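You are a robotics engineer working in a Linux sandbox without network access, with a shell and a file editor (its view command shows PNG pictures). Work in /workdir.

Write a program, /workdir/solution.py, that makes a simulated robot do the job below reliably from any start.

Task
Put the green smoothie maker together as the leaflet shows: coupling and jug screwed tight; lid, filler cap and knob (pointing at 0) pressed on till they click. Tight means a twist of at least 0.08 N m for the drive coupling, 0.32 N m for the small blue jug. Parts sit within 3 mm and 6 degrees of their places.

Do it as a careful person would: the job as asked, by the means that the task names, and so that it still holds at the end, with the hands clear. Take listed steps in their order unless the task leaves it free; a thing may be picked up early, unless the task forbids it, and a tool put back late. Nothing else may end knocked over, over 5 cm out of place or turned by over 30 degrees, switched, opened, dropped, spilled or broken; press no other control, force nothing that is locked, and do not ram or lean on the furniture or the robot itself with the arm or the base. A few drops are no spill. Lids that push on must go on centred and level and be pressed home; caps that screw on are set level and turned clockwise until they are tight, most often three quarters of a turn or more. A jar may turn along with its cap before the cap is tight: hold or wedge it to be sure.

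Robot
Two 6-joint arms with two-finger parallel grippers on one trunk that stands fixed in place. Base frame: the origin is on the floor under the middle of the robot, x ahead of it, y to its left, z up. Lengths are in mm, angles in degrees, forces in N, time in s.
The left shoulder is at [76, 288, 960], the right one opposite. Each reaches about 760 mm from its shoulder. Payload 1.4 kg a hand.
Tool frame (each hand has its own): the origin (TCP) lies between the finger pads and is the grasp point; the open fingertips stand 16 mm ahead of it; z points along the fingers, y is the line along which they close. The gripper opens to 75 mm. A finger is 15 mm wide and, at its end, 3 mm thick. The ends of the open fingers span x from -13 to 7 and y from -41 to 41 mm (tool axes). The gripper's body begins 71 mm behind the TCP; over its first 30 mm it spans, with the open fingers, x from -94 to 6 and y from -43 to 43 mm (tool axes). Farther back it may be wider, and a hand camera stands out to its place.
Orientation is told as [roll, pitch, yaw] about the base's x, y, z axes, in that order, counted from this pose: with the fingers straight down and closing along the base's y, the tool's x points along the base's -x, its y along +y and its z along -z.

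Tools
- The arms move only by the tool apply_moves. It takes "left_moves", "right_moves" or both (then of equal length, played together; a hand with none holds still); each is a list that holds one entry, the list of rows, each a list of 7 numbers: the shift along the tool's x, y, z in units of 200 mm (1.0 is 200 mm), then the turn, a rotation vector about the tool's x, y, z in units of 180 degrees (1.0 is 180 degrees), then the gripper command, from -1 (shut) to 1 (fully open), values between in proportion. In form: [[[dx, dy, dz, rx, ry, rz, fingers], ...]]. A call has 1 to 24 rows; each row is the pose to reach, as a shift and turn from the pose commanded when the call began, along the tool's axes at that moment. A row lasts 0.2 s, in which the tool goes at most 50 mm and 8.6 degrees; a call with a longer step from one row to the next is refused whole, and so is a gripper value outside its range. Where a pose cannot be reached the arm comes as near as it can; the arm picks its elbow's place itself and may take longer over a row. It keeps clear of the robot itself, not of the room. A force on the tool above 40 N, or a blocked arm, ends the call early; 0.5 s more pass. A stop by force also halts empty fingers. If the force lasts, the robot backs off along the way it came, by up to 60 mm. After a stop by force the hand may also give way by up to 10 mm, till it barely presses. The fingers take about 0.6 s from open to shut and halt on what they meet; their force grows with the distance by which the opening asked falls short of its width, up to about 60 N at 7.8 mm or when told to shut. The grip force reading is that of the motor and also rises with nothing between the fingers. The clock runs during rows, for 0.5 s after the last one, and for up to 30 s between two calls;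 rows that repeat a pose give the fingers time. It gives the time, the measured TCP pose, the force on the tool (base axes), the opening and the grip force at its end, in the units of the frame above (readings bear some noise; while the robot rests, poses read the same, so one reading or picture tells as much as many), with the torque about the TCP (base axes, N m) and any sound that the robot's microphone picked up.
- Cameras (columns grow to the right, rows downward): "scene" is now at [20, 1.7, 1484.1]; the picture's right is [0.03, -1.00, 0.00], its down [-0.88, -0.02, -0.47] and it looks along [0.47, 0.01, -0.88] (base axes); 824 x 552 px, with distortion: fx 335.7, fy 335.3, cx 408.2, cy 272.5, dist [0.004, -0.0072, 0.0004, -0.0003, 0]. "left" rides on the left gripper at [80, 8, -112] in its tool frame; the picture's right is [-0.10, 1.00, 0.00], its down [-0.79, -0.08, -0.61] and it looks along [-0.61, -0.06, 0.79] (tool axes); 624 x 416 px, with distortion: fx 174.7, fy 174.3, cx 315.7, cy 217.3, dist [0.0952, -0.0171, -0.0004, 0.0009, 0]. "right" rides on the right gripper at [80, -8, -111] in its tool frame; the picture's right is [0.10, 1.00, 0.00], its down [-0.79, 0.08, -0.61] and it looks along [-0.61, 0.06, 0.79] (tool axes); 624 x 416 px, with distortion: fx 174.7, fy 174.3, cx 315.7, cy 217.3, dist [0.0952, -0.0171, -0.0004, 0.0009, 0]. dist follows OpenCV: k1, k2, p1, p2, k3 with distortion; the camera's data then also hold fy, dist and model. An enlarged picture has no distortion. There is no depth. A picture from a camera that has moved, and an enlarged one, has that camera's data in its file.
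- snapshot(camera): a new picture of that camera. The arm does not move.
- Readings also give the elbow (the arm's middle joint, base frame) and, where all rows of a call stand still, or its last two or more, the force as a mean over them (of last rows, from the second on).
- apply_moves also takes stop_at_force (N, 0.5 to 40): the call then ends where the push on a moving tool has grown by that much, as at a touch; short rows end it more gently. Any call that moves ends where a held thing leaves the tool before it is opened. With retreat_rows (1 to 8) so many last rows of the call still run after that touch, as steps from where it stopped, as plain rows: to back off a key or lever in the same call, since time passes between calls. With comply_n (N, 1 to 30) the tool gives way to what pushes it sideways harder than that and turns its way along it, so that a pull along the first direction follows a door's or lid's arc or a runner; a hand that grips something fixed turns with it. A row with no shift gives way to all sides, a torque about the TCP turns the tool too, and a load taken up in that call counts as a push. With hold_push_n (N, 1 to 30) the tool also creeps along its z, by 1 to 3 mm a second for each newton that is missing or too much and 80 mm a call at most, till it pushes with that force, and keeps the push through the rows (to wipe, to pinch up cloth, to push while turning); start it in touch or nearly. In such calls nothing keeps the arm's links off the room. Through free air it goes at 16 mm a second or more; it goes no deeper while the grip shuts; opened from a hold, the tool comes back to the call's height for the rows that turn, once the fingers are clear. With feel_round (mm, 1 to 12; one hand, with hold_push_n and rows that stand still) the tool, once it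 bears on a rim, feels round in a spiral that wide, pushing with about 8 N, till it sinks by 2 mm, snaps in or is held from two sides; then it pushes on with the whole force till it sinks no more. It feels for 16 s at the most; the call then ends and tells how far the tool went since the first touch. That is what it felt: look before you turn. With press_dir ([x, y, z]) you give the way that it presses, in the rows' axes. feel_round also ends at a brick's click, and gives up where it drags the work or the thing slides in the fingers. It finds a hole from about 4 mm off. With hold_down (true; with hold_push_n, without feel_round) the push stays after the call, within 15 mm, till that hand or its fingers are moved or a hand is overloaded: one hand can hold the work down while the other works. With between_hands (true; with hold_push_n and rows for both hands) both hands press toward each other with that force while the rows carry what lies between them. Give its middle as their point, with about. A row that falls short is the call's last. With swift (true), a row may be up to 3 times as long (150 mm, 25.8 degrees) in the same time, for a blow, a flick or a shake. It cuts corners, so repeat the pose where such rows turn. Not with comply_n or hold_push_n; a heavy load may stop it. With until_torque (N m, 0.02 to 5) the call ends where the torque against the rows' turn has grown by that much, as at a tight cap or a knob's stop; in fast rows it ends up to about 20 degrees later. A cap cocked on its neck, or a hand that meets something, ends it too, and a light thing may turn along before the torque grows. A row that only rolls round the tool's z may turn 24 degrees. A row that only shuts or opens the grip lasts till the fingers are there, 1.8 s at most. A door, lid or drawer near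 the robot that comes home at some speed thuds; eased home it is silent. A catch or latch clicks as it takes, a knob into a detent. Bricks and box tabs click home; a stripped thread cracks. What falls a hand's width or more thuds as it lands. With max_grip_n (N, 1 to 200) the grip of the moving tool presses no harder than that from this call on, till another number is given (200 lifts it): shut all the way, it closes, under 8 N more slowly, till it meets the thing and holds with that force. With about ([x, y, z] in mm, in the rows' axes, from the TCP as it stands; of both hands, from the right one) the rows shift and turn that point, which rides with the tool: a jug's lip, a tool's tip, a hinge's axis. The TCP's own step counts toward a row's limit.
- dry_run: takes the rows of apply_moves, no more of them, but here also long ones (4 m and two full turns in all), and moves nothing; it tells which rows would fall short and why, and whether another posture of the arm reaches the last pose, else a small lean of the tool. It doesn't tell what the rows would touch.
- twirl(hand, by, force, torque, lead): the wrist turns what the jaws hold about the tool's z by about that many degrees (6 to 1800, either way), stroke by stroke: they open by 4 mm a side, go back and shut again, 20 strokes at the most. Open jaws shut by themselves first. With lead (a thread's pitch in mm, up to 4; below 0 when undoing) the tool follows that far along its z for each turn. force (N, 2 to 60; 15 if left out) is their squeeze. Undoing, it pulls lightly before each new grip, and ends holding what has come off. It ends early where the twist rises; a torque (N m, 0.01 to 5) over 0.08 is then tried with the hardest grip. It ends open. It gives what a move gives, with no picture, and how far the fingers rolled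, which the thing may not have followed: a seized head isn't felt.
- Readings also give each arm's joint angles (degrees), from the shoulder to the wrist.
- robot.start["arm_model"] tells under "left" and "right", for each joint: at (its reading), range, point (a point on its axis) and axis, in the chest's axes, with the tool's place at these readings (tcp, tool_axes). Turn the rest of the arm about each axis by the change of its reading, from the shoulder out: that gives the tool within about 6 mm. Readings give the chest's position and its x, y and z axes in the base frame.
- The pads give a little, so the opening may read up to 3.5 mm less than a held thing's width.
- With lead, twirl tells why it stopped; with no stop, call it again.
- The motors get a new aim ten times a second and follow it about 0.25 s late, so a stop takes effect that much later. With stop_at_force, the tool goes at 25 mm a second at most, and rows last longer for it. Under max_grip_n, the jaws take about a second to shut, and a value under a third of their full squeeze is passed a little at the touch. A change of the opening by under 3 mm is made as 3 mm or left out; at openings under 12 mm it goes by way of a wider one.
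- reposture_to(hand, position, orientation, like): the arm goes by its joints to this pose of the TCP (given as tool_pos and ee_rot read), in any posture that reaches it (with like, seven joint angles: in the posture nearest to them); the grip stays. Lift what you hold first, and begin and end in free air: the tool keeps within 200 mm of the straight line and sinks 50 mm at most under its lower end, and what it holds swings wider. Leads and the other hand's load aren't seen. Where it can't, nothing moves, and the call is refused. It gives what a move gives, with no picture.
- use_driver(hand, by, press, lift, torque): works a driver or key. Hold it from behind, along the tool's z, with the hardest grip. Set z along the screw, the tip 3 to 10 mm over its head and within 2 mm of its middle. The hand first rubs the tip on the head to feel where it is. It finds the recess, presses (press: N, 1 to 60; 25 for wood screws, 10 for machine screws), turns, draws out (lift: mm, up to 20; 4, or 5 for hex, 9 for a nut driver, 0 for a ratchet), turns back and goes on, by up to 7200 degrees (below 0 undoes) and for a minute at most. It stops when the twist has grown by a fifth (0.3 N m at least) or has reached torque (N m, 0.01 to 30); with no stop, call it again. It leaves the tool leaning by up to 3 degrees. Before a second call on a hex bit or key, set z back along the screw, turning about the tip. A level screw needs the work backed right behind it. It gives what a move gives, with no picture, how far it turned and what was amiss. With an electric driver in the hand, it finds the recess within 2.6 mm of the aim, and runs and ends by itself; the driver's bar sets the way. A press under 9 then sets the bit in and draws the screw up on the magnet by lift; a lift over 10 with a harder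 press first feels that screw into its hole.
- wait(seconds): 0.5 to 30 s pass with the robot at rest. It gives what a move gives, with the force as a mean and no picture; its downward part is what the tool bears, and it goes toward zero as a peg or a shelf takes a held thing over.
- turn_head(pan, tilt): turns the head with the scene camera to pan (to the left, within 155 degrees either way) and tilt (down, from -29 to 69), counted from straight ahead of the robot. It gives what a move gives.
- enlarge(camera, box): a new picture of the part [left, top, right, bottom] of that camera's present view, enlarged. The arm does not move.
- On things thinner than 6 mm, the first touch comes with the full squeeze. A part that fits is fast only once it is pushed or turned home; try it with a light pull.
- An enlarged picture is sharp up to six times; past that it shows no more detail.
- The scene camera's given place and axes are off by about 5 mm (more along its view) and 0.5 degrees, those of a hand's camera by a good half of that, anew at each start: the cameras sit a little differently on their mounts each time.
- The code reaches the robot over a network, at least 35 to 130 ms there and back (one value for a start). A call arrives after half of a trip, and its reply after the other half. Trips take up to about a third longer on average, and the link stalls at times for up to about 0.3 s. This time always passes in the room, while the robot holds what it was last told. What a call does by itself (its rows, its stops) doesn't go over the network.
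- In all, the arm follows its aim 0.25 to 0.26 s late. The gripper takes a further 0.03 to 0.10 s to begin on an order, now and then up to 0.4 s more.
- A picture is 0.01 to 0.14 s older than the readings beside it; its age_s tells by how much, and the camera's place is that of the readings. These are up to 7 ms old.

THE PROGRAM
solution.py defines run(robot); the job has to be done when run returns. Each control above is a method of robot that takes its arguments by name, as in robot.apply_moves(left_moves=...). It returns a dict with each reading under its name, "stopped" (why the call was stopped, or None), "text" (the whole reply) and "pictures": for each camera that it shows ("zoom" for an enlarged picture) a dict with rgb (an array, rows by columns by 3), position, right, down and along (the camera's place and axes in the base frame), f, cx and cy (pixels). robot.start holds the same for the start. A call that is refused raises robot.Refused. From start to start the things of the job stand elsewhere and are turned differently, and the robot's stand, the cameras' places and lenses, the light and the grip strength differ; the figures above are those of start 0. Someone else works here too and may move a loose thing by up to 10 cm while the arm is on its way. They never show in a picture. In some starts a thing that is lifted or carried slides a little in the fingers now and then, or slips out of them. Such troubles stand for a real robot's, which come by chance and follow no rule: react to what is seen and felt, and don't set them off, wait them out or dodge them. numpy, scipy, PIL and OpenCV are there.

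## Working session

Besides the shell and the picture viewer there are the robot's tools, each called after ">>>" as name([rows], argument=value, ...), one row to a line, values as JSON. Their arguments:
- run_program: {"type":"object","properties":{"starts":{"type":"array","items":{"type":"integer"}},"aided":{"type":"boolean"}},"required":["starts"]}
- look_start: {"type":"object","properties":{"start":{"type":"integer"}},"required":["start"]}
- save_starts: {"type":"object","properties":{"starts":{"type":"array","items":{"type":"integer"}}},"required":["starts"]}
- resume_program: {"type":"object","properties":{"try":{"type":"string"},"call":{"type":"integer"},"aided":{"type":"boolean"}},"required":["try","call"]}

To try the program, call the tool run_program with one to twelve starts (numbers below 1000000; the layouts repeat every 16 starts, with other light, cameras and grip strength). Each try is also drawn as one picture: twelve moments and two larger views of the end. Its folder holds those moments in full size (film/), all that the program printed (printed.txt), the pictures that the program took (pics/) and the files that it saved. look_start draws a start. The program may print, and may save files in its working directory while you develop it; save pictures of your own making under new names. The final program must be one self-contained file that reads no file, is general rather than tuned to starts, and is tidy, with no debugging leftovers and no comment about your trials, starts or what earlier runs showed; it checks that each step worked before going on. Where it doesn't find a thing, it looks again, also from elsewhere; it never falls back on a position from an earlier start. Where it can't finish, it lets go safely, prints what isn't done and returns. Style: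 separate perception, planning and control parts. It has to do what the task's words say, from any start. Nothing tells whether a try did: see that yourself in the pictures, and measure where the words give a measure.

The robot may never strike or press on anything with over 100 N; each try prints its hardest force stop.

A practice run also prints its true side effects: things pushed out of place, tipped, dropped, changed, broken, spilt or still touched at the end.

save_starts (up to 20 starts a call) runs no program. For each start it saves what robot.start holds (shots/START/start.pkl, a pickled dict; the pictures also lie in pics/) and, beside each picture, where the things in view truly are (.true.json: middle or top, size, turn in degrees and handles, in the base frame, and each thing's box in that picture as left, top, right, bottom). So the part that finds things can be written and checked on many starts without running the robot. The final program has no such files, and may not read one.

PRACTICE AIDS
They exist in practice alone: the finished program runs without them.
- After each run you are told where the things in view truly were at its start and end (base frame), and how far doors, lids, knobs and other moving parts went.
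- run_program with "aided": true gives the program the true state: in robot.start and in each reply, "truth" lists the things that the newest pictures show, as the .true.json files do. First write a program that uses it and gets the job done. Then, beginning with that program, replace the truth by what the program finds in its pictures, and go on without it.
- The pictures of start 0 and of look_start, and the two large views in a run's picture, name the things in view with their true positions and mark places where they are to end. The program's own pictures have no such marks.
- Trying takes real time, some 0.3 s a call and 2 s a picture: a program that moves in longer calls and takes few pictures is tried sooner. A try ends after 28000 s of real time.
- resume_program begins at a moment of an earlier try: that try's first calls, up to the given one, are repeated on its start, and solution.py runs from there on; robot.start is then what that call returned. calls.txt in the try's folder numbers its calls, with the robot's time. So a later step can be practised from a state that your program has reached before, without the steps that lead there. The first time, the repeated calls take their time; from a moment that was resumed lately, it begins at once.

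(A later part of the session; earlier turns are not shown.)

```bash
cd /workdir && cat src/j_job.py
```

```text
# =============================================================================
# The job
# =============================================================================


class Job:
    """The leaflet's steps in their order; each is checked, and tried again after a fresh look if it fails."""

    ATTEMPTS = 8

    def __init__(self, robot):
        self.scene, self.head = Scene(), Head(robot)
        self.hands = [Hand(robot, name, self.scene) for name in ("left", "right")]
        self.mishaps = (Trouble, robot.Refused)
        self.up_to_date = False
        self.threaded = set()

    def run(self):
        steps = {"knob": self.fit_knob, "coupling": self.screw_on, "foot": self.set_in, "ring": self.set_in,
                 "jug": self.screw_on, "lid": self.press_on, "cap": self.press_on}
        to_do = list(steps)
        for name, step in steps.items():
            if self.attempt(step, name):
                to_do.remove(name)
                log('DONE', name)  # dev
            elif name not in self.scene.fastened:
                break
        self.free_hands()
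        print("Not done: " + ", ".join(to_do) if to_do else "The smoothie maker is put together.")

    def attempt(self, step, name):
        """Carries out a step, clearing up and looking round after each mishap; tells whether it worked."""
        for count in range(1, self.ATTEMPTS + 1):
            try:
                if not self.up_to_date:
                    self.look_round()
                if name not in self.scene.things or count % 3 == 0 and self.scene.on_worktop(name):
                    self.search(name)
                step(name)
                return True
            except self.mishaps as trouble:
                print(f"{name}: {trouble}")
                log('TROUBLE', name, trouble)  # dev
                self.free_hands()
                self.up_to_date = False
        return False

    def free_hands(self):
        for hand in self.hands:
            for action in (hand.put_back, hand.put_back, hand.release, hand.release, hand.park, hand.park):
                try:
                    action()
                except self.mishaps as trouble:
                    print(f"{hand.arm.name} hand: {trouble}")
                    log('TROUBLE free', trouble)  # dev

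    def use(self, hand):
        """Makes a hand the one at work and parks the other."""
        self.hands.sort(key=lambda other: other is not hand)
        self.hands[1].park()
        return hand

    def hand_for(self, name):
        """The hand at work, unless the other one is clearly nearer to a thing."""
        distances = [np.linalg.norm(hand.arm.linkage.root - self.scene.things[name].p) for hand in self.hands]
        return self.use(self.hands[int(distances[1] < distances[0] - 50 and self.hands[0].part is None)])

    def look_round(self):
        """Finds the things, brings the base within easy reach and has both hands learn where they truly are."""
        for hand in self.hands:
            hand.park()
        seen = survey(self.head, self.scene)
        if "base" not in self.scene.things:
            self.search("base")
        way = handier_way(self.scene) if "base" in seen and "jug" not in self.scene.mounted else None
        if way is not None:
            hand = self.hand_for("base")
            if not hand.calibrated:
                hand.calibrate()
            hand.pull(way)
            hand.calibrate(Hand.VANTAGES[2:4])
        for hand in self.hands[::-1]:
            if not hand.calibrated:
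                self.use(hand).calibrate()
        self.up_to_date = True

    def search(self, name):
        """Looks for a thing with the hands' cameras, beginning on the side where it was last."""
        hands = sorted(self.hands, key=lambda hand: -hand.arm.side * self.scene.sides.get(name, 1))
        if not any(self.use(hand).search(name) for hand in hands) and name not in self.scene.things:
            raise Trouble(f"the {name} can't be found")

    # ---- the steps ----

    def bring(self, name, cost=np.zeros_like):
        """Takes a part to its seat, unless it is there already, and gives the hand that is to go on with it.

        cost tells how unwelcome turns on the seat are. A part that can't go straight there is first set down on the way.
        """
        for _ in range(3):
            hand = self.hand_for(name)
            if name in self.scene.mounted:
                return hand
            turn = hand.take(name, lambda: hand.planner.transfer(name, self.scene, cost))
            if turn is not None:
                period = SEATS[name].period
                hand.set_in(turn - wrap(turn, period) if period and abs(wrap(turn, period)) < 3 else turn)
                return hand
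            self.look_round()
            hand = self.hand_for(name)
            hand.put_down(hand.take(name, lambda: hand.planner.stopover(name, self.scene)))
        raise Trouble(f"the {name} can't be brought to its seat")

    def check(self, hand, name, highest=2.5):
        """Lets go of a part and makes sure that it is on its seat; if it is not, it counts as loose again."""
        was_held, host_seen, last = hand.part is not None, False, None
        if was_held:
            hand.let_go()
        for seen, found in hand.examine(name, was_held):
            if found and np.linalg.norm(found.p[:2]) < 4 and -4 < found.p[2] < highest and found.tilt < 4:
                self.scene.things[name] = self.scene.seat(name) @ found
                return found
            host_seen, last = host_seen or seen, found or last
        if host_seen and name not in self.scene.fastened | self.threaded:
            self.scene.unmount(name, last)
        raise Trouble(f"the {name} does not sit right")

    def set_in(self, name):
        period = SEATS[name].period
        self.check(self.bring(name, lambda turns: 10.0 * (period and np.abs(wrap(turns, period)) > 2.6)), name)

    def fit_knob(self, name):
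        hand = self.bring(name, lambda turns: 0.6 * (np.abs(turns) > 2.6) + 0.5 * (np.abs(turns) > 100))
        for _ in range(8):
            if name in self.scene.fastened:
                break
            if hand.part is None:
                hand.take_hold(name, -self.check(hand, name, highest=8).yaw)
            hand.check_hold()
            askew = hand.gauge(SEATS[name].pose, keyed=True)[3]
            if abs(askew) < 1.5:
                self.press_home(hand, name)
            elif abs(askew + hand.twist(-askew)) > 1:
                hand.let_go()
        if abs(self.check(hand, name).yaw) > 6 or name not in self.scene.fastened:
            raise Trouble("the knob does not point at 0")

    def press_home(self, hand, name):
        """Presses a part until it clicks; one that three firm presses leave at its full depth has clicked unheard."""
        for _ in range(3):
            hand.take_hold(name, 0)
            hand.press()
            if name in self.scene.fastened:
                return
            height = self.check(hand, name, highest=8).p[2]
        if height > 1.5:
            raise Trouble(f"the {name} does not click")
        self.scene.fastened.add(name)

    def press_on(self, name):
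        hand = self.bring(name)
        if name not in self.scene.fastened:
            self.press_home(hand, name)
        self.check(hand, name)

    def screw_on(self, name):
        hand, resisted = self.bring(name), 0
        if name not in self.threaded:
            self.check(hand, name, highest=8)
        for _ in range(16):
            if name in self.scene.fastened:
                return self.check(hand, name, highest=4)
            if hand.part:
                hand.let_go()
            hand.take_hold(name, -120)
            self.threaded.add(name)
            resisted = hand.screw(resisted)
        raise Trouble(f"the {name} does not get tight")


def run(robot):
    Job(robot).run()
```

```bash
cd /workdir && cat src/i_hand.py
```

```text
# =============================================================================
# Control: what a hand does with the things
# =============================================================================

# A thread is in its last turn where it resists with the first torque (N m), and at its stop where it resists with the
# second or has resisted for that many degrees. Both torques lie well above what is asked, as the joints' friction is in them.
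THREADS = {"coupling": (0.22, 0.36, 12.0), "jug": (0.45, 0.8, 18.0)}


class Hand:
    """Takes, carries, sets in, turns and presses parts with one arm, checking by its camera."""

    VANTAGES = ((0, 35, 70, 95), (0, 15, 120, 110), (40, 30, 40, 75), (-40, 30, 40, 75), (0, 55, 0, 80))
    LOOKOUTS = ((285, 190, 935, -10), (360, 340, 960, 5), (420, 90, 1000, 10), (520, 300, 980, 25))

    def __init__(self, robot, name, scene):
        self.arm, self.scene = Arm(robot, name), scene
        self.planner = Planner(self.arm.calibration)
        self.mount_known = self.calibrated = False
        self.part = self.home = self.grasp = None

    @property
    def part_pose(self):
        return self.arm.pose @ self.scene.held[self.part]

    @property
    def spheres(self):
        spheres = hand_spheres(max(self.arm.opening, self.arm.width), self.arm.side)
        return np.vstack([spheres, part_spheres(self.part, self.scene.held[self.part])]) if self.part else spheres

    def travel(self, pose):
        self.arm.move(*self.planner.route(self.arm.pose, pose, self.spheres, self.scene.around()), pose)

    def park(self):
        pose = Pose([230, 430 * self.arm.side, 1000], tool_axes(0, 0))
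        if self.arm.pose.gap(pose)[0] > 30:
            self.travel(pose)

    # ---- looking ----

    def inspect(self, name, *spheres, **options):
        return self.scene.inspect(self.arm, name, *spheres, **options)

    def locate(self, name, **options):
        """Finds a thing anew; the coupling on its shaft is found by the collar round it."""
        if name != "coupling" or name not in self.scene.mounted:
            return self.inspect(name, **options)
        self.inspect(*COLLAR, **options)
        return self.scene.things[name]

    def calibrate(self, vantages=VANTAGES):
        """Looks at the fingers and, from several sides, at the base to learn where the hand truly is."""
        calibration = self.arm.calibration
        calibration.add_landmark(self.scene.things["base"])
        self.arm.opening, hits, misses = 75, 0, 0
        for vantage in vantages:
            pose = self.planner.vantage(self.scene.things["base"] @ (COLLAR_TOP * UP), *vantage, self.scene.around())
            if pose is None:
                continue
            self.travel(pose)
            if not self.mount_known:
                self.mount_known = calibration.fit_mount(self.arm.look(self.arm.pose.p, 48), self.arm.width)
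            rough = len(calibration.sightings) < 2
            view, fit = self.scene.sight(self.arm, "base", reach=40 if rough else 16 if hits else 25, tilt=5 if rough else 3)
            if fit.quality > 0.75:
                calibration.note(view, fit)
                self.scene.update("base", calibration.landmark())
            hits, misses = hits + (fit.quality > 0.75), misses + (fit.quality <= 0.75)
            if misses > 1:
                break
        self.calibrated = len(calibration.sightings) > 2
        if misses > 1 or not (hits and self.calibrated):
            raise Trouble("the base is not where it was")

    def search(self, name):
        """Looks for a thing on the worktop from several places; tells whether it was found."""
        known = {other: pose for other, pose in self.scene.around(name).items() if other in SHAPES}
        self.arm.opening = 75
        for x, y, z, lean in self.LOOKOUTS:
            lookout = Pose([x, y * self.arm.side, z], tool_axes(0, lean))
            if self.planner.margin(lookout) > 3 and room(self.spheres, [lookout], self.scene.around())[0] > 20:
                self.travel(lookout)
                pose = find(self.arm, self.arm.glance(), name, self.scene.shape(name, whole=True), known)
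                if pose:
                    self.scene.discover(name, pose)
                    return True
        return False

    def examine(self, name, where_it_is):
        """Looks at a part on its seat, first from where the hand is if so asked, then from two sides.

        For each look it gives whether the host was seen and the part's pose as seen from the seat, or None.
        """
        shape, watch = SHAPES[name], SEATS[name].watch
        for swing in (None, 0, 35)[not where_it_is:]:
            if swing is not None:
                pose = self.planner.vantage(self.scene.seat(name) @ (shape.height * UP), swing, 25, 30 + 1.5 * shape.radius,
                                            45 + 0.1 * shape.height, self.scene.around())
                if pose is None:
                    continue
                self.arm.opening = 75
                self.travel(pose)
            _, host = self.scene.sight(self.arm, *watch, reach=10 if swing is None else 22)
            if host.quality >= 0.7:
                self.scene.update(watch[0], host.pose)
            _, fit = self.scene.sight(self.arm, name, reach=6 if swing is None else 10, tilt=4)
            found = self.scene.seat(name).inv @ fit.pose if fit.quality >= self.scene.SURE else None
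            log('examine', name, fp(found), self.arm.robot.tinfo(name), self.arm.robot.tinfo('base'))  # dev
            yield host.quality >= 0.7, found

    # ---- taking and letting go ----

    def approach(self, name, grasp):
        """Brings the open hand over a thing and looks; tells whether it lies as it was thought to."""
        grip, expected = GRIPS[name], self.scene.things[name]
        self.arm.opening = grip.opening
        pose = grip.pose(expected, *grasp).raised(top_of(name) - grip.height + 14)
        self.travel(pose if name in self.scene.mounted and name != "base" else pose @ Pose((0, 0, -18)))
        try:
            found = self.locate(name, reach=25, tilt=max(2.0, expected.tilt))
        except Trouble:
            self.scene.lose(name)
            raise
        return expected.gap(found)[0] < 12 and (name not in MARKED or abs(wrap(expected.yaw - found.yaw)) < 6)

    def seize(self, name, plan):
        """Grips a thing. plan gives a grasp and an aim, or None; the aim is handed on, or None if there was no plan."""
        for _ in range(3):
            choice = plan()
            if choice is None:
                return None
            if self.approach(name, choice[0]):
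                break
        self.grip(name, choice[0])
        return choice[1]

    def grip(self, name, grasp):
        """Lowers the open fingers round a thing that they are over and shuts them."""
        grip, tilt = GRIPS[name], 1.5 + (self.scene.things[name].tilt > 3) * 2.5
        hover = grip.pose(self.scene.things[name], *grasp).raised(top_of(name) - grip.height + 6)
        if hover.gap(self.arm.pose)[0] > 10:
            self.arm.move(hover)
            self.locate(name, tilt=tilt)
        pose = grip.pose(self.scene.things[name], *grasp)
        if self.planner.margin(pose) < -1:
            raise Trouble(f"the {name} is out of reach")
        self.arm.move(pose.raised(3), step=7)
        self.arm.settle(pose.p)
        log('reach', name, self.arm.pose.p - pose.p)  # dev
        if self.arm.pose.gap(pose)[0] > 6:
            raise Trouble(f"the fingers do not get down to the {name}")
        self.arm.set_opening(0, max_grip_n=grip.force)
        if self.arm.width < 20 and not grip.wall:
            self.scene.lose(name)
            raise Trouble(f"the fingers have missed the {name}")
        self.home = self.locate(name, tilt=2 * tilt)
        self.part, self.grasp = name, grasp
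        self.scene.held[name] = self.arm.pose.inv @ self.home

    def take(self, name, plan):
        """Lifts a loose part as planned, see seize."""
        aim = self.seize(name, plan)
        if aim is not None:
            self.arm.bear_weight(self.scene.held[name] @ (top_of(name) / 2 * UP), GRIPS[name].weight)
            self.arm.move(self.arm.pose.raised(25), step=10)
            self.check_hold()
        return aim

    def check_hold(self):
        """Finds where the part sits in the fingers; it may have slid in them or out of them."""
        for reach, tilt in ((8, 3), (16, 10)):
            _, fit = self.scene.sight(self.arm, self.part, reach=reach, tilt=tilt)
            if fit.quality >= self.scene.SURE:
                self.scene.held[self.part] = self.arm.pose.inv @ fit.pose
                return
        raise Trouble(f"the {self.part} has slipped")

    def lower(self):
        """Lets the held part down until it rests."""
        self.arm.dip(self.part_pose.p, 18)
        self.arm.bear_weight()

    def put_down(self, place):
        pose = place @ self.scene.held[self.part].inv
        self.travel(pose.raised(20))
        self.arm.move(pose.raised(3), step=6)
        self.lower()
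        self.scene.things[self.part] = place
        self.let_go()

    def let_go(self, sweep=None):
        """Opens the fingers and draws them up off the part, after sweeping over it by that way if one is given."""
        name, grip = self.part, GRIPS[self.part]
        self.scene.things[name] = upright(self.scene.things[name].p, self.part_pose.yaw)
        self.forget_part()
        self.arm.relax()
        self.arm.set_opening(14 if name == "ring" else grip.opening)
        if sweep is not None:
            self.arm.move(self.arm.pose.shifted(sweep), step=3)
        self.arm.move(self.arm.pose.raised(top_of(name) - grip.height + 12), step=10)

    def forget_part(self):
        del self.scene.held[self.part]
        self.part = None
        self.arm.bear_weight()

    def put_back(self):
        """Sets a loose part down where it came from; one that has caught on its seat stays there."""
        if self.part is None or self.part in self.scene.mounted:
            return
        if self.arm.emptied:
            self.scene.dropped(self.part, self.part_pose)
            return self.forget_part()
        start = self.arm.pose
        self.arm.move(start.raised(16), step=5)
        if self.arm.pose.p[2] - start.p[2] < 7 and self.planner.margin(start.raised(16)) > 0:
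            self.arm.move(start, step=5)
            self.scene.things[self.part] = self.part_pose
            self.scene.mounted.append(self.part)
        else:
            self.put_down(self.home)

    def release(self):
        """Opens the hand, whatever state it is in, and lifts it clear."""
        if self.part:
            return self.let_go()
        if self.arm.opening == 0:
            self.arm.set_opening(max(24, self.arm.width + 14))
        if room(self.spheres, [self.arm.pose], self.scene.around())[0] < 3:
            self.arm.move(self.arm.pose.raised(25), step=10)

    def pull(self, way):
        """Slides the base over the table by its collar, or by the foot that stands in the collar."""
        name = "foot" if "foot" in self.scene.mounted else "base"
        if self.seize(name, lambda: self.planner.drag(name, self.scene, way)) is not None:
            base = self.scene.things["base"]
            self.arm.move(self.arm.pose.shifted(way), load=[*9 * unit(way), 0, 0, 0], step=10)
            self.scene.update("base", upright(base.p + (self.part_pose.p - self.home.p) * [1, 1, 0],
                                              base.yaw + wrap(self.part_pose.yaw - self.home.yaw)))
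            self.let_go()

    # ---- setting in ----

    def gauge(self, seat, keyed=False):
        """How far the held part is from its seat (x, y, z, yaw), by a picture of the host."""
        spec = SEATS[self.part]
        self.inspect(*spec.watch, reach=6)
        seat, part = self.scene.things[spec.host] @ seat, self.part_pose
        report(self, seat, 'gauge')  # dev
        return np.append(part.p - seat.p, wrap(part.yaw - seat.yaw) * keyed)

    def set_in(self, turn):
        """Carries the held part over its seat and steers it in."""
        name, spec = self.part, SEATS[self.part]
        seat = spec.pose @ upright((0, 0, 0), turn)
        far = unit(self.scene.held[name].inv.p * [-1, -1, 0])
        if spec.tip:
            seat = seat @ Pose().turned(spec.tip * np.cross(UP, far), SHAPES[name].radius * far).shifted(-1.5 * far)

        def over(rise):
            return (self.scene.things[spec.host] @ seat).raised(spec.entry + rise) @ self.scene.held[name].inv

        clear = max(22.0, TABLE + COLLAR_TOP + 16 - self.scene.seat(name).p[2] - spec.entry)
        for rise in (clear, 22, 22):
            self.travel(over(rise))
            self.inspect(*spec.watch, reach=20)
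            self.check_hold()
            if self.planner.margin(over(8)) < -1:
                raise Trouble(f"the seat of the {name} is out of reach")
            if self.arm.pose.gap(over(22))[0] < 12:
                break
        self.arm.move(over(8), step=8)
        self.steer(seat)
        if spec.tip:
            inward = self.part_pose.R @ far * [1, 1, 0]
            self.arm.nudge(self.arm.change_for(self.part_pose.p, 3 * inward), 2)
            self.arm.dip(self.part_pose.p, self.gauge(seat)[2] - 4.5)
        else:
            self.lower()
        self.scene.things[name] = self.scene.seat(name, turn)
        self.scene.mounted.append(name)
        self.grasp = (bearing(self.arm.pose.R[:, 1]) - 90, *self.grasp[1:])
        if spec.tip:
            self.let_go(sweep=9 * inward)

    def steer(self, seat):
        """Lines the part up over its seat and lowers it until it has entered, aiming a little differently after each miss."""
        spec = SEATS[self.part]
        for count in range(14):
            if self.gauge(seat)[2] < spec.entry - 1.5:
                return
            aside = 0.55 * spec.play * np.sqrt(count) * heading(180 + 137.5 * count) * [1.3, 0.8, 0]
            aside = rot_z(bearing(self.arm.pose.R[:, 1]) - 90) @ aside
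            mouth = (self.scene.things[spec.host] @ seat @ upright((0, 0, 0), 1.2 * np.sin(2 * count))).shifted(spec.entry * UP + aside)
            self.line_up(mouth, spec)
            self.arm.dip(self.part_pose.p, self.part_pose.p[2] - mouth.p[2] + 3.5)
            self.check_hold()
        raise Trouble(f"the {self.part} does not go in")

    def line_up(self, mouth, spec):
        """Hovers with the held part and sets the wrist so that the shoulder alone will take it to the mouth of its seat."""
        for _ in range(12):
            part = self.part_pose
            askew = wrap(mouth.yaw - part.yaw) * bool(spec.period)
            step = [*(mouth.p - part.p), askew][:3 + (abs(askew) > 0.7)]
            change, rates = self.arm.change_for(part.p, step), self.arm.rates(part.p)
            high = -change[SHOULDER] * rates[2, SHOULDER]
            wrong = np.linalg.norm(change * rates[:2], axis=0) > spec.play / 2
            wrong[ROLL], wrong[SHOULDER] = len(step) > 3, high > 7
            log('line', np.round(change * np.linalg.norm(rates[:2], axis=0), 2)[3:], 'high %.1f' % high, wrong[1:] * 1)  # dev
            if not wrong.any() or step[2] > 1.5:
                break
            wrong[SHOULDER] |= high < 1.5
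            change[SHOULDER] = (3.5 - high) / rates[2, SHOULDER]
            self.arm.nudge(0.8 * change * wrong)

    # ---- fastening ----

    def take_hold(self, name, angle):
        """Grips a part on its seat, unless it is in the hand, so that it can be turned toward that angle."""
        if self.part is None:
            self.seize(name, lambda: (self.planner.stroke(name, self.scene, angle), angle))

    def leaning(self, pose, force):
        """The load that leans on the held part, through its axis as far as the grip allows."""
        axis = (pose @ self.scene.held[self.part]).p
        return pushing(pose, axis + (pose.p - axis) * (0.5 if GRIPS[self.part].wall else 0.0), force)

    def press(self):
        """Presses the held part harder and harder until it clicks."""
        heard, rest = self.arm.clicks, self.arm.pose
        for force in range(8, 50, 4):
            self.arm.move(self.arm.pose.raised(-1), load=self.leaning(self.arm.pose, force))
            log('press', force, fp(self.part_pose), self.arm.robot.tinfo(self.part), self.arm.robot.tinfo('base'))  # dev
            if self.arm.clicks > heard:
                self.scene.fastened.add(self.part)
            if self.arm.clicks > heard or self.arm.force[2] > 34:
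                break
        self.arm.move(rest)

    def twist(self, angle):
        """Turns the held part on its seat as far toward that angle as the arm can; tells how far that is."""
        angle = self.planner.free_way(self.part, self.scene, self.grasp, angle)
        self.turn_about(self.arm.pose, self.part_pose.p, 0, angle, 1.0)
        self.grasp = (self.grasp[0] + angle, *self.grasp[1:])
        return angle

    def turn_about(self, start, axis, begin, end, push):
        poses = [start.turned(a * UP, axis) for a in np.linspace(begin, end, int(abs(end - begin) / 3) + 2)[1:]]
        self.arm.move(*poses, load=self.leaning(poses[-1], push))

    def resistance(self, axis):
        """The torque (N m) against a clockwise turn about an upright axis."""
        return self.arm.torque[2] + np.cross(self.arm.pose.p - axis, self.arm.force)[2] / 1000

    def screw(self, resisted):
        """Turns the held part clockwise for one stroke, or till it is tight; keeps count of the degrees that it has resisted."""
        start, axis, (firm, hard, enough) = self.arm.pose, self.part_pose.p, THREADS[self.part]
        stroke = -self.planner.free_way(self.part, self.scene, self.grasp, -120)
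        turned, torque = 0.0, firm * (resisted > 0)
        while turned < stroke and resisted < enough:
            step = min(stroke - turned, 3.0 if torque > 0.7 * firm else 8.0)
            self.turn_about(start, axis, -turned, -turned - step, 2.0)
            turned, torque = turned + step, self.resistance(axis)
            if torque > hard:
                self.arm.rest()
                torque = self.resistance(axis)
            resisted = enough if torque > hard else resisted + 3 if torque > firm else max(0, resisted - 3 * (turned > 6))
            log('turn %.0f' % turned, 'hand %.1f' % rot_vector(self.arm.pose.R @ start.R.T)[2], 'T %.2f' % torque, resisted, self.part_pose.p - axis, self.arm.robot.tinfo(self.part)[-30:], 'base %.0f' % self.arm.robot.true('base').yaw if self.arm.robot.true('base') else '')  # dev
        if resisted >= enough:
            self.scene.fastened.add(self.part)
        return resisted
```

```bash
cd /workdir && cat src/g_plan.py src/f_kin.py
```

```text
# =============================================================================
# Planning: clearance, grasps and routes
# =============================================================================

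# What each thing fills: tubes (inner radius, outer radius, bottom, top) and boxes (low corner, high corner).
BULK = {
    "base": ([(0, 63, 0, 55), (0, 57, 55, 82), (0, 50, 82, COLLAR_FLOOR), (COLLAR_IN, COLLAR_OUT, 90, COLLAR_TOP)],
             [((40, -43, 0), (134.5, 43, 34.5))]),
    "knob": ([(0, 16, 0, 18)], []),
    "coupling": ([(0, 15, 0, 12)], []),
    "foot": ([(0, 35, 0, FOOT_FLOOR), (31, 35, 0, 32)], [((-45, -7, 0), (45, 7, 10))]),
    "ring": ([(23, 30, 0, 4)], []),
    "jug": ([(0, 44, 0, 35), (42, 50, 35, 95), (49, 53, 95, 125), (52, 55, 125, 150)], [((48, -7, 46), (99, 7, 138))]),
    "lid": ([(0, 58, 0, 15), (18, 26, 0, 30)], []),
    "cap": ([(0, 22, 0, 28)], []),
    "mounting plate": ([], [((-70, -405, 875), (157, 405, 900))]),
    "table": ([], [((-2000, -2000, 0), (2000, 2000, TRAY))]),
}
HAND_BODY = np.array([(x, y, -88, 19) for x in (-78, -44, -10) for y in (-32, 0, 32)] + [(-44, 0, z, 38) for z in (-125, -165, -205)])
SIGHT_LINE = np.linspace((16, 0, -15, 8), (72, 0, -100, 3), 6)


def top_of(name):
    return max(tube[3] for tube in BULK[name][0])


def clearance(spheres, things):
    """The least gap between spheres (..., n, 4) and the named things at their poses."""
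    points, least = spheres[..., :3], np.inf
    for name, pose in things.items():
        local = pose.inv @ points
        flat = np.stack([np.hypot(local[..., 0], local[..., 1]), local[..., 2]], axis=-1)
        tubes, boxes = BULK[name]
        spans = [(flat, (r0 or -r1, z0), (r1, z1)) for r0, r1, z0, z1 in tubes] + [(local, *box) for box in boxes]
        for where, low, high in spans:
            outside = np.maximum(np.subtract(low, where), where - high)
            gap = np.linalg.norm(np.maximum(outside, 0), axis=-1) + np.minimum(outside.max(axis=-1), 0)
            least = np.minimum(least, (gap - spheres[..., 3]).min(axis=-1))
    return least


def hand_spheres(opening, side, tip_allowance=0.0):
    """Spheres (x, y, z, radius) that cover the hand, in the tool's frame."""
    spheres = []
    for back in (0, 7, 15, 24, 35, 48, 63, 80):
        radius = -tip_allowance * max(0, 1 - back / 30)
        for x in np.linspace(-7 - 0.9 * back, 7, 2 + back // 14):
            for y in (opening / 2, opening / 2 + min(3 + 0.36 * back, 26)):
                spheres += [(x, y, 16 - back, radius), (x, -y, 16 - back, radius)]
    return np.array([*spheres, *HAND_BODY, (84, 8 * side, -117, 24), (45, 0, -130, 16)], float)


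def part_spheres(name, held):
    """Points on the outside of a held part, in the tool's frame."""
    tubes, boxes = BULK[name]
    points = [r * heading(a) + z * UP for _, r, *ends in tubes for z in ends for a in range(0, 360, 30)]
    points += [corner for box in boxes for edge in box_edges(*box) for corner in edge]
    return np.hstack([held @ np.array(points), np.zeros((len(points), 1))])


def placed(spheres, poses):
    return np.array([np.hstack([pose @ spheres[:, :3], spheres[:, 3:]]) for pose in poses])


def room(spheres, poses, things):
    """The clearance of the hand's spheres at each pose; its body has to stay farther from the robot's plate."""
    return np.minimum(clearance(placed(spheres, poses), things), clearance(placed(HAND_BODY, poses), {"mounting plate": Pose()}) - 38)


class Grip:
    """How a part is taken, with the fingertips at that height: across its middle, or by its wall.

    The wall has that radius. Beyond the greatest lean the camera no longer sees the part's seat.
    """

    def __init__(self, opening, height, weight=0.0, wall=0.0, force=200, greatest_lean=90):
        self.opening, self.height, self.weight = opening, height, weight
        self.wall, self.force, self.greatest_lean = wall, force, greatest_lean

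    def pose(self, part, yaw, lean, side=0, tip=0.0):
        """The tool's pose at a part, which may lie askew or is to be tipped with its far side down."""
        height = self.height + 0.2 * max(0, lean - 50)
        axes, across = tool_axes(yaw, lean), side * self.wall * heading(yaw + 90)
        toe = axes @ [7 if lean >= 0 else -7, 0, 16]
        pose = Pose(part @ (height * UP) + across - (axes @ [1, 0, 9]) * [1, 1, 0] - toe[2] * UP, axes)
        if part.tilt > 4.5:
            pose = pose.turned(rot_vector(rot_between(UP, part.R[:, 2])), part @ (height * UP))
        return pose.turned(side * tip * heading(yaw), part.p - across) if tip else pose


GRIPS = {
    "base": Grip(32, COLLAR_FLOOR + 1, wall=40.4),
    "knob": Grip(44, 3),
    "coupling": Grip(46, 1.5),
    "foot": Grip(24, 22, weight=1.0, wall=33),
    "ring": Grip(20, -2, wall=26.25, force=15),
    "jug": Grip(40, 131, weight=2.0, wall=54, greatest_lean=40),
    "lid": Grip(72, 17.5, weight=0.6),
    "cap": Grip(62, 10.5),
}
YAWS = np.arange(-180, 180, 5)
LEANS = np.arange(-45, 75, 5)


def awkwardness(lean):
    """The more the tool leans, the lower its camera gets."""
    return max(0, lean - 25) ** 2 / 400


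class Planner:
    """Chooses grasps and routes for one arm."""

    def __init__(self, calibration):
        self.calibration, self.side = calibration, calibration.side

    @property
    def linkage(self):
        return self.calibration.linkage

    def margin(self, pose):
        """How far the joints stay from their limits at a pose; below zero it is out of reach."""
        joints = self.linkage.inverse(pose) - self.calibration.offsets
        return min(np.min(joints - JOINT_LOW), np.min(JOINT_HIGH - joints))

    def within_reach(self, pose):
        joints = self.linkage.inverse(pose, JOINT_LOW[ELBOW] + 3) - self.calibration.offsets
        return np.clip(joints, JOINT_LOW + 3, JOINT_HIGH - 3) + self.calibration.offsets

    def merits(self, name, part, lean, side, things, rise=35.0, tip=0.0):
        """How good each of YAWS is for holding the part at that pose, with the camera seeing it; below zero it will not do."""
        poses = [GRIPS[name].pose(part, yaw, lean, side, tip) for yaw in YAWS]
        reach = np.array([min(self.margin(pose) - 5, self.margin(pose.raised(rise)) - 1) for pose in poses])
        merit = np.minimum(reach / 15, 1)
        near = np.flatnonzero(reach > 0)
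        if len(near):
            gap = (room(hand_spheres(GRIPS[name].opening, self.side, 9), [poses[i] for i in near], things) - 3) / 8
            merit[near] = np.minimum(merit[near], gap) * 0.6 + 0.4 * merit[near] * (gap > 0)
            if name in things and part.p[2] < TRAY + 20:
                screens = {other: pose for other, pose in things.items() if other not in (name, "table")}
                merit[near] *= np.where(clearance(placed(SIGHT_LINE, [poses[i] for i in near]), screens) > 0, 1, 0.2)
        straight = np.cos(np.radians(YAWS - bearing(part.p - self.linkage.root)))
        return np.where(merit > 0, merit + 0.1 * (1 + straight) + 0.15 * np.cos(np.radians(2 * lean - 30)), -1.0)

    def table(self, name, part, things, leans=LEANS, **options):
        sides = (-1, 1) if GRIPS[name].wall else (0,)
        return {(lean, side): self.merits(name, part, lean, side, things, **options) for lean in leans for side in sides}

    def route(self, start, end, spheres, things):
        """Poses from start to end by way of the joints, raised as far as it takes to stay clear."""
        wanted = min(18.0, *room(spheres, [start, end], things)) - 1
        best, widest = None, -np.inf
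        for level in np.arange(min(start.p[2], end.p[2]), 1130, 25):
            stations = [self.linkage.inverse(start)]
            stations += [self.within_reach(pose.raised(level - pose.p[2])) for pose in (start, end) if level > pose.p[2]]
            stations.append(self.linkage.inverse(end))
            path = [self.linkage.forward(joints) for a, b in zip(stations, stations[1:])
                    for joints in np.linspace(a, b, int(np.abs(b - a).max() / 4) + 2)[1:]]
            gap = room(spheres, path, things).min()
            if gap > widest + 0.5:
                best, widest = path, gap
            if gap >= wanted:
                break
        return best

    def vantage(self, point, swing, lean, back, up, things):
        """A pose within easy reach from which the hand's camera sees a point below the fingers."""
        yaw = bearing(point - self.linkage.root) + swing
        for extra in range(0, 50, 5):
            for rise in (0, 40, 80):
                pose = Pose(point + (up + rise) * UP - (back + extra) * heading(yaw), tool_axes(yaw, lean + extra))
                if self.margin(pose) > 10 and room(hand_spheres(75, self.side), [pose], things)[0] > 25:
                    return pose
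        return None

    def seatings(self, name, scene):
        """The merits of the grasps in which a part can be set on its seat with the camera watching, if there are any."""
        puts = self.table(name, scene.seat(name), scene.around(name), rise=25, tip=SEATS[name].tip)
        least = min([lean for (lean, _), put in puts.items() if put.max() > 0.3], default=90)
        return {key: put for key, put in puts.items() if key[0] <= max(least, GRIPS[name].greatest_lean)}

    def transfer(self, name, scene, cost):
        """The grasp (yaw, lean, side) that suits both a part's place and its seat, and the part's turn on the seat.

        cost gives, for turns on the seat, how unwelcome they are.
        """
        part, puts = scene.things[name], self.seatings(name, scene)
        if max(put.max() for put in puts.values()) < 0:
            raise Trouble(f"the seat of the {name} is out of reach")
        return common_grasp(self.table(name, part, scene.around()), puts, part.yaw - scene.seat(name).yaw, cost)

    def stopover(self, name, scene):
        """A grasp and a free place on the worktop for a part that can't go straight to its seat."""
        part, others = scene.things[name], scene.around(name)
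        picks, seatings = self.table(name, part, scene.around()), self.seatings(name, scene)
        spots = [spot for spot in free_spots(name, scene) if spot[0] > 290 and np.hypot(*(spot - self.linkage.root)[:2]) < 570]
        for _ in range(6):
            if not spots:
                break
            spot = min(spots, key=lambda spot: np.linalg.norm(spot - part.p))
            spots = [other for other in spots if np.linalg.norm(other - spot) > 35]
            puts = self.table(name, upright(spot), others)
            there, onward = common_grasp(picks, puts, part.yaw, least=0.1), common_grasp(puts, seatings, 0, least=0.4)
            if there and onward:
                return there[0], upright(spot, there[1])
        raise Trouble(f"the {name} and its seat are not both within reach")

    def stroke(self, name, scene, angle):
        """The grasp from which a seated part can be turned farthest toward that angle."""
        part = scene.things[name]
        starts = self.table(name, part, scene.around(), LEANS[::2], rise=20)
        ways = self.table(name, part, scene.around(name), LEANS[::2], rise=10)
        best = (-np.inf,)
        for key, start in starts.items():
            turn = np.minimum(free_turn(ways[key], int(np.sign(angle)) or 1), abs(angle))
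            end = ways[key][(np.arange(len(YAWS)) + (np.sign(angle) * turn / 5).astype(int)) % len(YAWS)]
            score = np.where(start > 0, turn + 25 * (start + end) - 40 * awkwardness(key[0]), -np.inf)
            best = max(best, (score.max(), (YAWS[score.argmax()], *key)))
        log('stroke plan', name, best)  # dev
        if not np.isfinite(best[0]):
            raise Trouble(f"the {name} is out of reach")
        return best[1]

    def drag(self, name, scene, way):
        """The grasp on the collar or the foot by which the base can be slid that way, and the way; None if there is none."""
        base, part = scene.things["base"], scene.things[name]
        there = {other: pose.shifted(way * (other in scene.mounted)) for other, pose in scene.around().items()}
        starts, ends = self.table(name, part, scene.around()), self.table(name, part.shifted(way), there)
        off_slot = (np.abs(wrap(YAWS - base.yaw, 180)) > 27) | (name != "base")
        scores = {key: np.minimum(starts[key], ends[key]) * off_slot for key in starts}
        key = max(scores, key=lambda key: scores[key].max())
        return ((YAWS[scores[key].argmax()], *key), way) if scores[key].max() > 0 else None

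    def free_way(self, name, scene, grasp, angle):
        """How far toward that angle the hand can turn a seated part that it holds at that yaw, lean and side."""
        yaw, lean, side = grasp
        merits = self.merits(name, scene.seat(name), lean, side, scene.around(name), rise=10)
        free = free_turn(merits, int(np.sign(angle)) or 1)[np.argmin(np.abs(wrap(YAWS - yaw)))]
        return np.sign(angle) * min(free, abs(angle))


def common_grasp(picks, puts, turn, cost=np.zeros_like, least=0.0):
    """The best grasp that has some merit in both tables, and the part's turn after the move; None if there is none.

    The part has the given turn if the hand keeps its yaw.
    """
    turns = wrap(turn + YAWS[None, :] - YAWS[:, None])
    best = (-np.inf,)
    for key in picks.keys() & puts.keys():
        pick, put = picks[key][:, None], puts[key][None, :]
        both = np.minimum(pick, put)
        score = np.where(both > least, both + 0.1 * (pick + put) - cost(turns) - awkwardness(key[0]), -np.inf)
        i, j = np.unravel_index(score.argmax(), score.shape)
        best = max(best, (score[i, j], (YAWS[i], *key), turns[i, j]))
    log('plan', best)  # dev
    return best[1:] if best[0] > -4 else None


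def free_turn(merits, way):
    """For each of YAWS, by how many degrees the hand can go on turning that way."""
    free = [np.roll(merits, -way * k) > 0.2 for k in range(1, 25)]
    return 5 * np.cumprod(free, axis=0).sum(axis=0)


def free_spots(name, scene):
    """Places between those where things have stood that are level and leave room for a part."""
    hull = cv2.convexHull(np.float32(scene.places)[:, :2].copy())
    spots = np.array([spot for spot in WORKTOP[::4, ::4].reshape(-1, 3) if cv2.pointPolygonTest(hull, tuple(spot[:2]), False) > 0])
    stand, width = BULK[name][0][0][1], np.abs(part_spheres(name, Pose())[:, :2]).max()
    disc = np.vstack([circle(radius, int(radius)) for radius in np.arange(4, max(stand + 8, 45), 5)])
    spheres = np.hstack([spots + top_of(name) / 2 * UP, np.full((len(spots), 1), width + 12)])
    return spots[scene.worktop.plain(spots[:, None] + disc).all(axis=1) & (clearance(spheres[:, None], scene.around(name, "table")) > 0)]


def handier_way(scene):
    """By how much the base should be slid over the bare table so that both arms reach it well, if need be."""
    base = scene.things["base"]
    left, right = Linkage(1).root, Linkage(-1).root
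    works = [(base.p, left), (base.p, right)] + [(base @ SHAFT, left)] * ("knob" not in scene.mounted)

    def stretch(way):
        return max(500, *(np.linalg.norm((point + way - root)[:2]) for point, root in works))

    outline = [(x, y, 0) for x in range(50, 147, 4) for y in (-44, 44)] + [(146, y, 0) for y in range(-44, 45, 4)]
    outline = base @ np.vstack([circle(62, 90), outline])
    best, least = None, min(stretch(0) - 15, 999 * (stretch(0) > 545))
    for direction in map(heading, range(100, 261, 4)):
        for distance in range(8, 230, 4):
            way = distance * direction
            if not scene.worktop.bare(outline + way).all():
                break
            if stretch(way) + 0.1 * distance < least:
                best, least = way, stretch(way) + 0.1 * distance
    return best


# =============================================================================
# Geometry of the arms
# =============================================================================

SWING, SHOULDER, ELBOW, PITCH, YAW, ROLL = range(6)
JOINT_LOW = np.array([-140.0, -88, 28, -88, -88, -118])
JOINT_HIGH = np.array([140.0, 118, 175, 88, 88, 118])
UPPER_ARM, FOREARM, FOREARM_BEND = 264.0, np.hypot(245, 60), np.arctan2(60, 245)
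WRIST, HAND, TCP_OFFSET = 74.0, 166.3, 44.0


def tool_axes(yaw, lean):
    """The tool with its closing line level, leaning so that the fingers point toward yaw."""
    return rot_z(yaw) @ rot([0, -lean, 0]) @ TOOL_DOWN


class Linkage:
    """One arm's joints: swing, shoulder, elbow, wrist pitch, wrist yaw and roll."""

    def __init__(self, side):
        self.root = np.array([60.0, 300.0 * side, 960.0])

    def chain(self, joints):
        """The tool's pose, and a point and the axis of each joint."""
        swing, shoulder, elbow, pitch, yaw, roll = np.radians(joints)
        out = np.array([np.cos(swing), np.sin(swing), 0])
        side = np.array([-np.sin(swing), np.cos(swing), 0])
        fore = shoulder + elbow - FOREARM_BEND
        dip = shoulder + elbow + pitch - np.pi / 2
        ahead = np.cos(dip) * out - np.sin(dip) * UP
        under = -np.sin(dip) * out - np.cos(dip) * UP
        at_shoulder = self.root + 20 * out
        at_elbow = at_shoulder + UPPER_ARM * (np.sin(shoulder) * out + np.cos(shoulder) * UP)
        at_pitch = at_elbow + FOREARM * (np.sin(fore) * out + np.cos(fore) * UP)
        at_yaw = at_pitch + WRIST * ahead
        z = np.cos(yaw) * ahead + np.sin(yaw) * side
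        level = np.cos(yaw) * side - np.sin(yaw) * ahead
        x, y = np.cos(roll) * under + np.sin(roll) * level, np.cos(roll) * level - np.sin(roll) * under
        pose = Pose(at_yaw + HAND * z + TCP_OFFSET * x, np.array([x, y, z]).T)
        points = np.array([self.root, at_shoulder, at_elbow, at_pitch, at_yaw, at_yaw])
        return pose, points, np.array([UP, side, side, side, -under, z])

    def forward(self, joints):
        return self.chain(joints)[0]

    def jacobian(self, joints, point):
        """Shift of a point in the hand (mm) and turn of the hand, for a radian of each joint."""
        _, points, axes = self.chain(joints)
        return np.vstack([np.cross(axes, point - points).T, axes.T])

    def inverse(self, pose, least_elbow=0.0):
        """The joint angles for a pose; out of reach, the arm is stretched toward it as far as the elbow may."""
        x, z = pose.R[:, 0], pose.R[:, 2]
        wrist = pose.p - HAND * z - TCP_OFFSET * x - self.root
        swing = np.arctan2(wrist[1], wrist[0])
        out = np.array([np.cos(swing), np.sin(swing), 0])
        side = np.array([-np.sin(swing), np.cos(swing), 0])
        yaw = np.arcsin(np.clip(z @ side, -1, 1))
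        dip = np.arctan2(-z[2], z @ out)
        r, h = wrist @ out - 20 - WRIST * np.cos(dip), wrist[2] + WRIST * np.sin(dip)
        bend = np.arccos(np.clip((r * r + h * h - UPPER_ARM ** 2 - FOREARM ** 2) / (2 * UPPER_ARM * FOREARM), -1, 1))
        bend = max(bend, np.radians(least_elbow) - FOREARM_BEND)
        shoulder = np.arctan2(r, h) - np.arctan2(FOREARM * np.sin(bend), UPPER_ARM + FOREARM * np.cos(bend))
        elbow = bend + FOREARM_BEND
        ahead = np.cos(dip) * out - np.sin(dip) * UP
        under = -np.sin(dip) * out - np.cos(dip) * UP
        roll = np.arctan2(x @ (np.cos(yaw) * side - np.sin(yaw) * ahead), x @ under)
        return np.degrees([swing, shoulder, elbow, dip - shoulder - elbow + np.pi / 2, yaw, roll])
```

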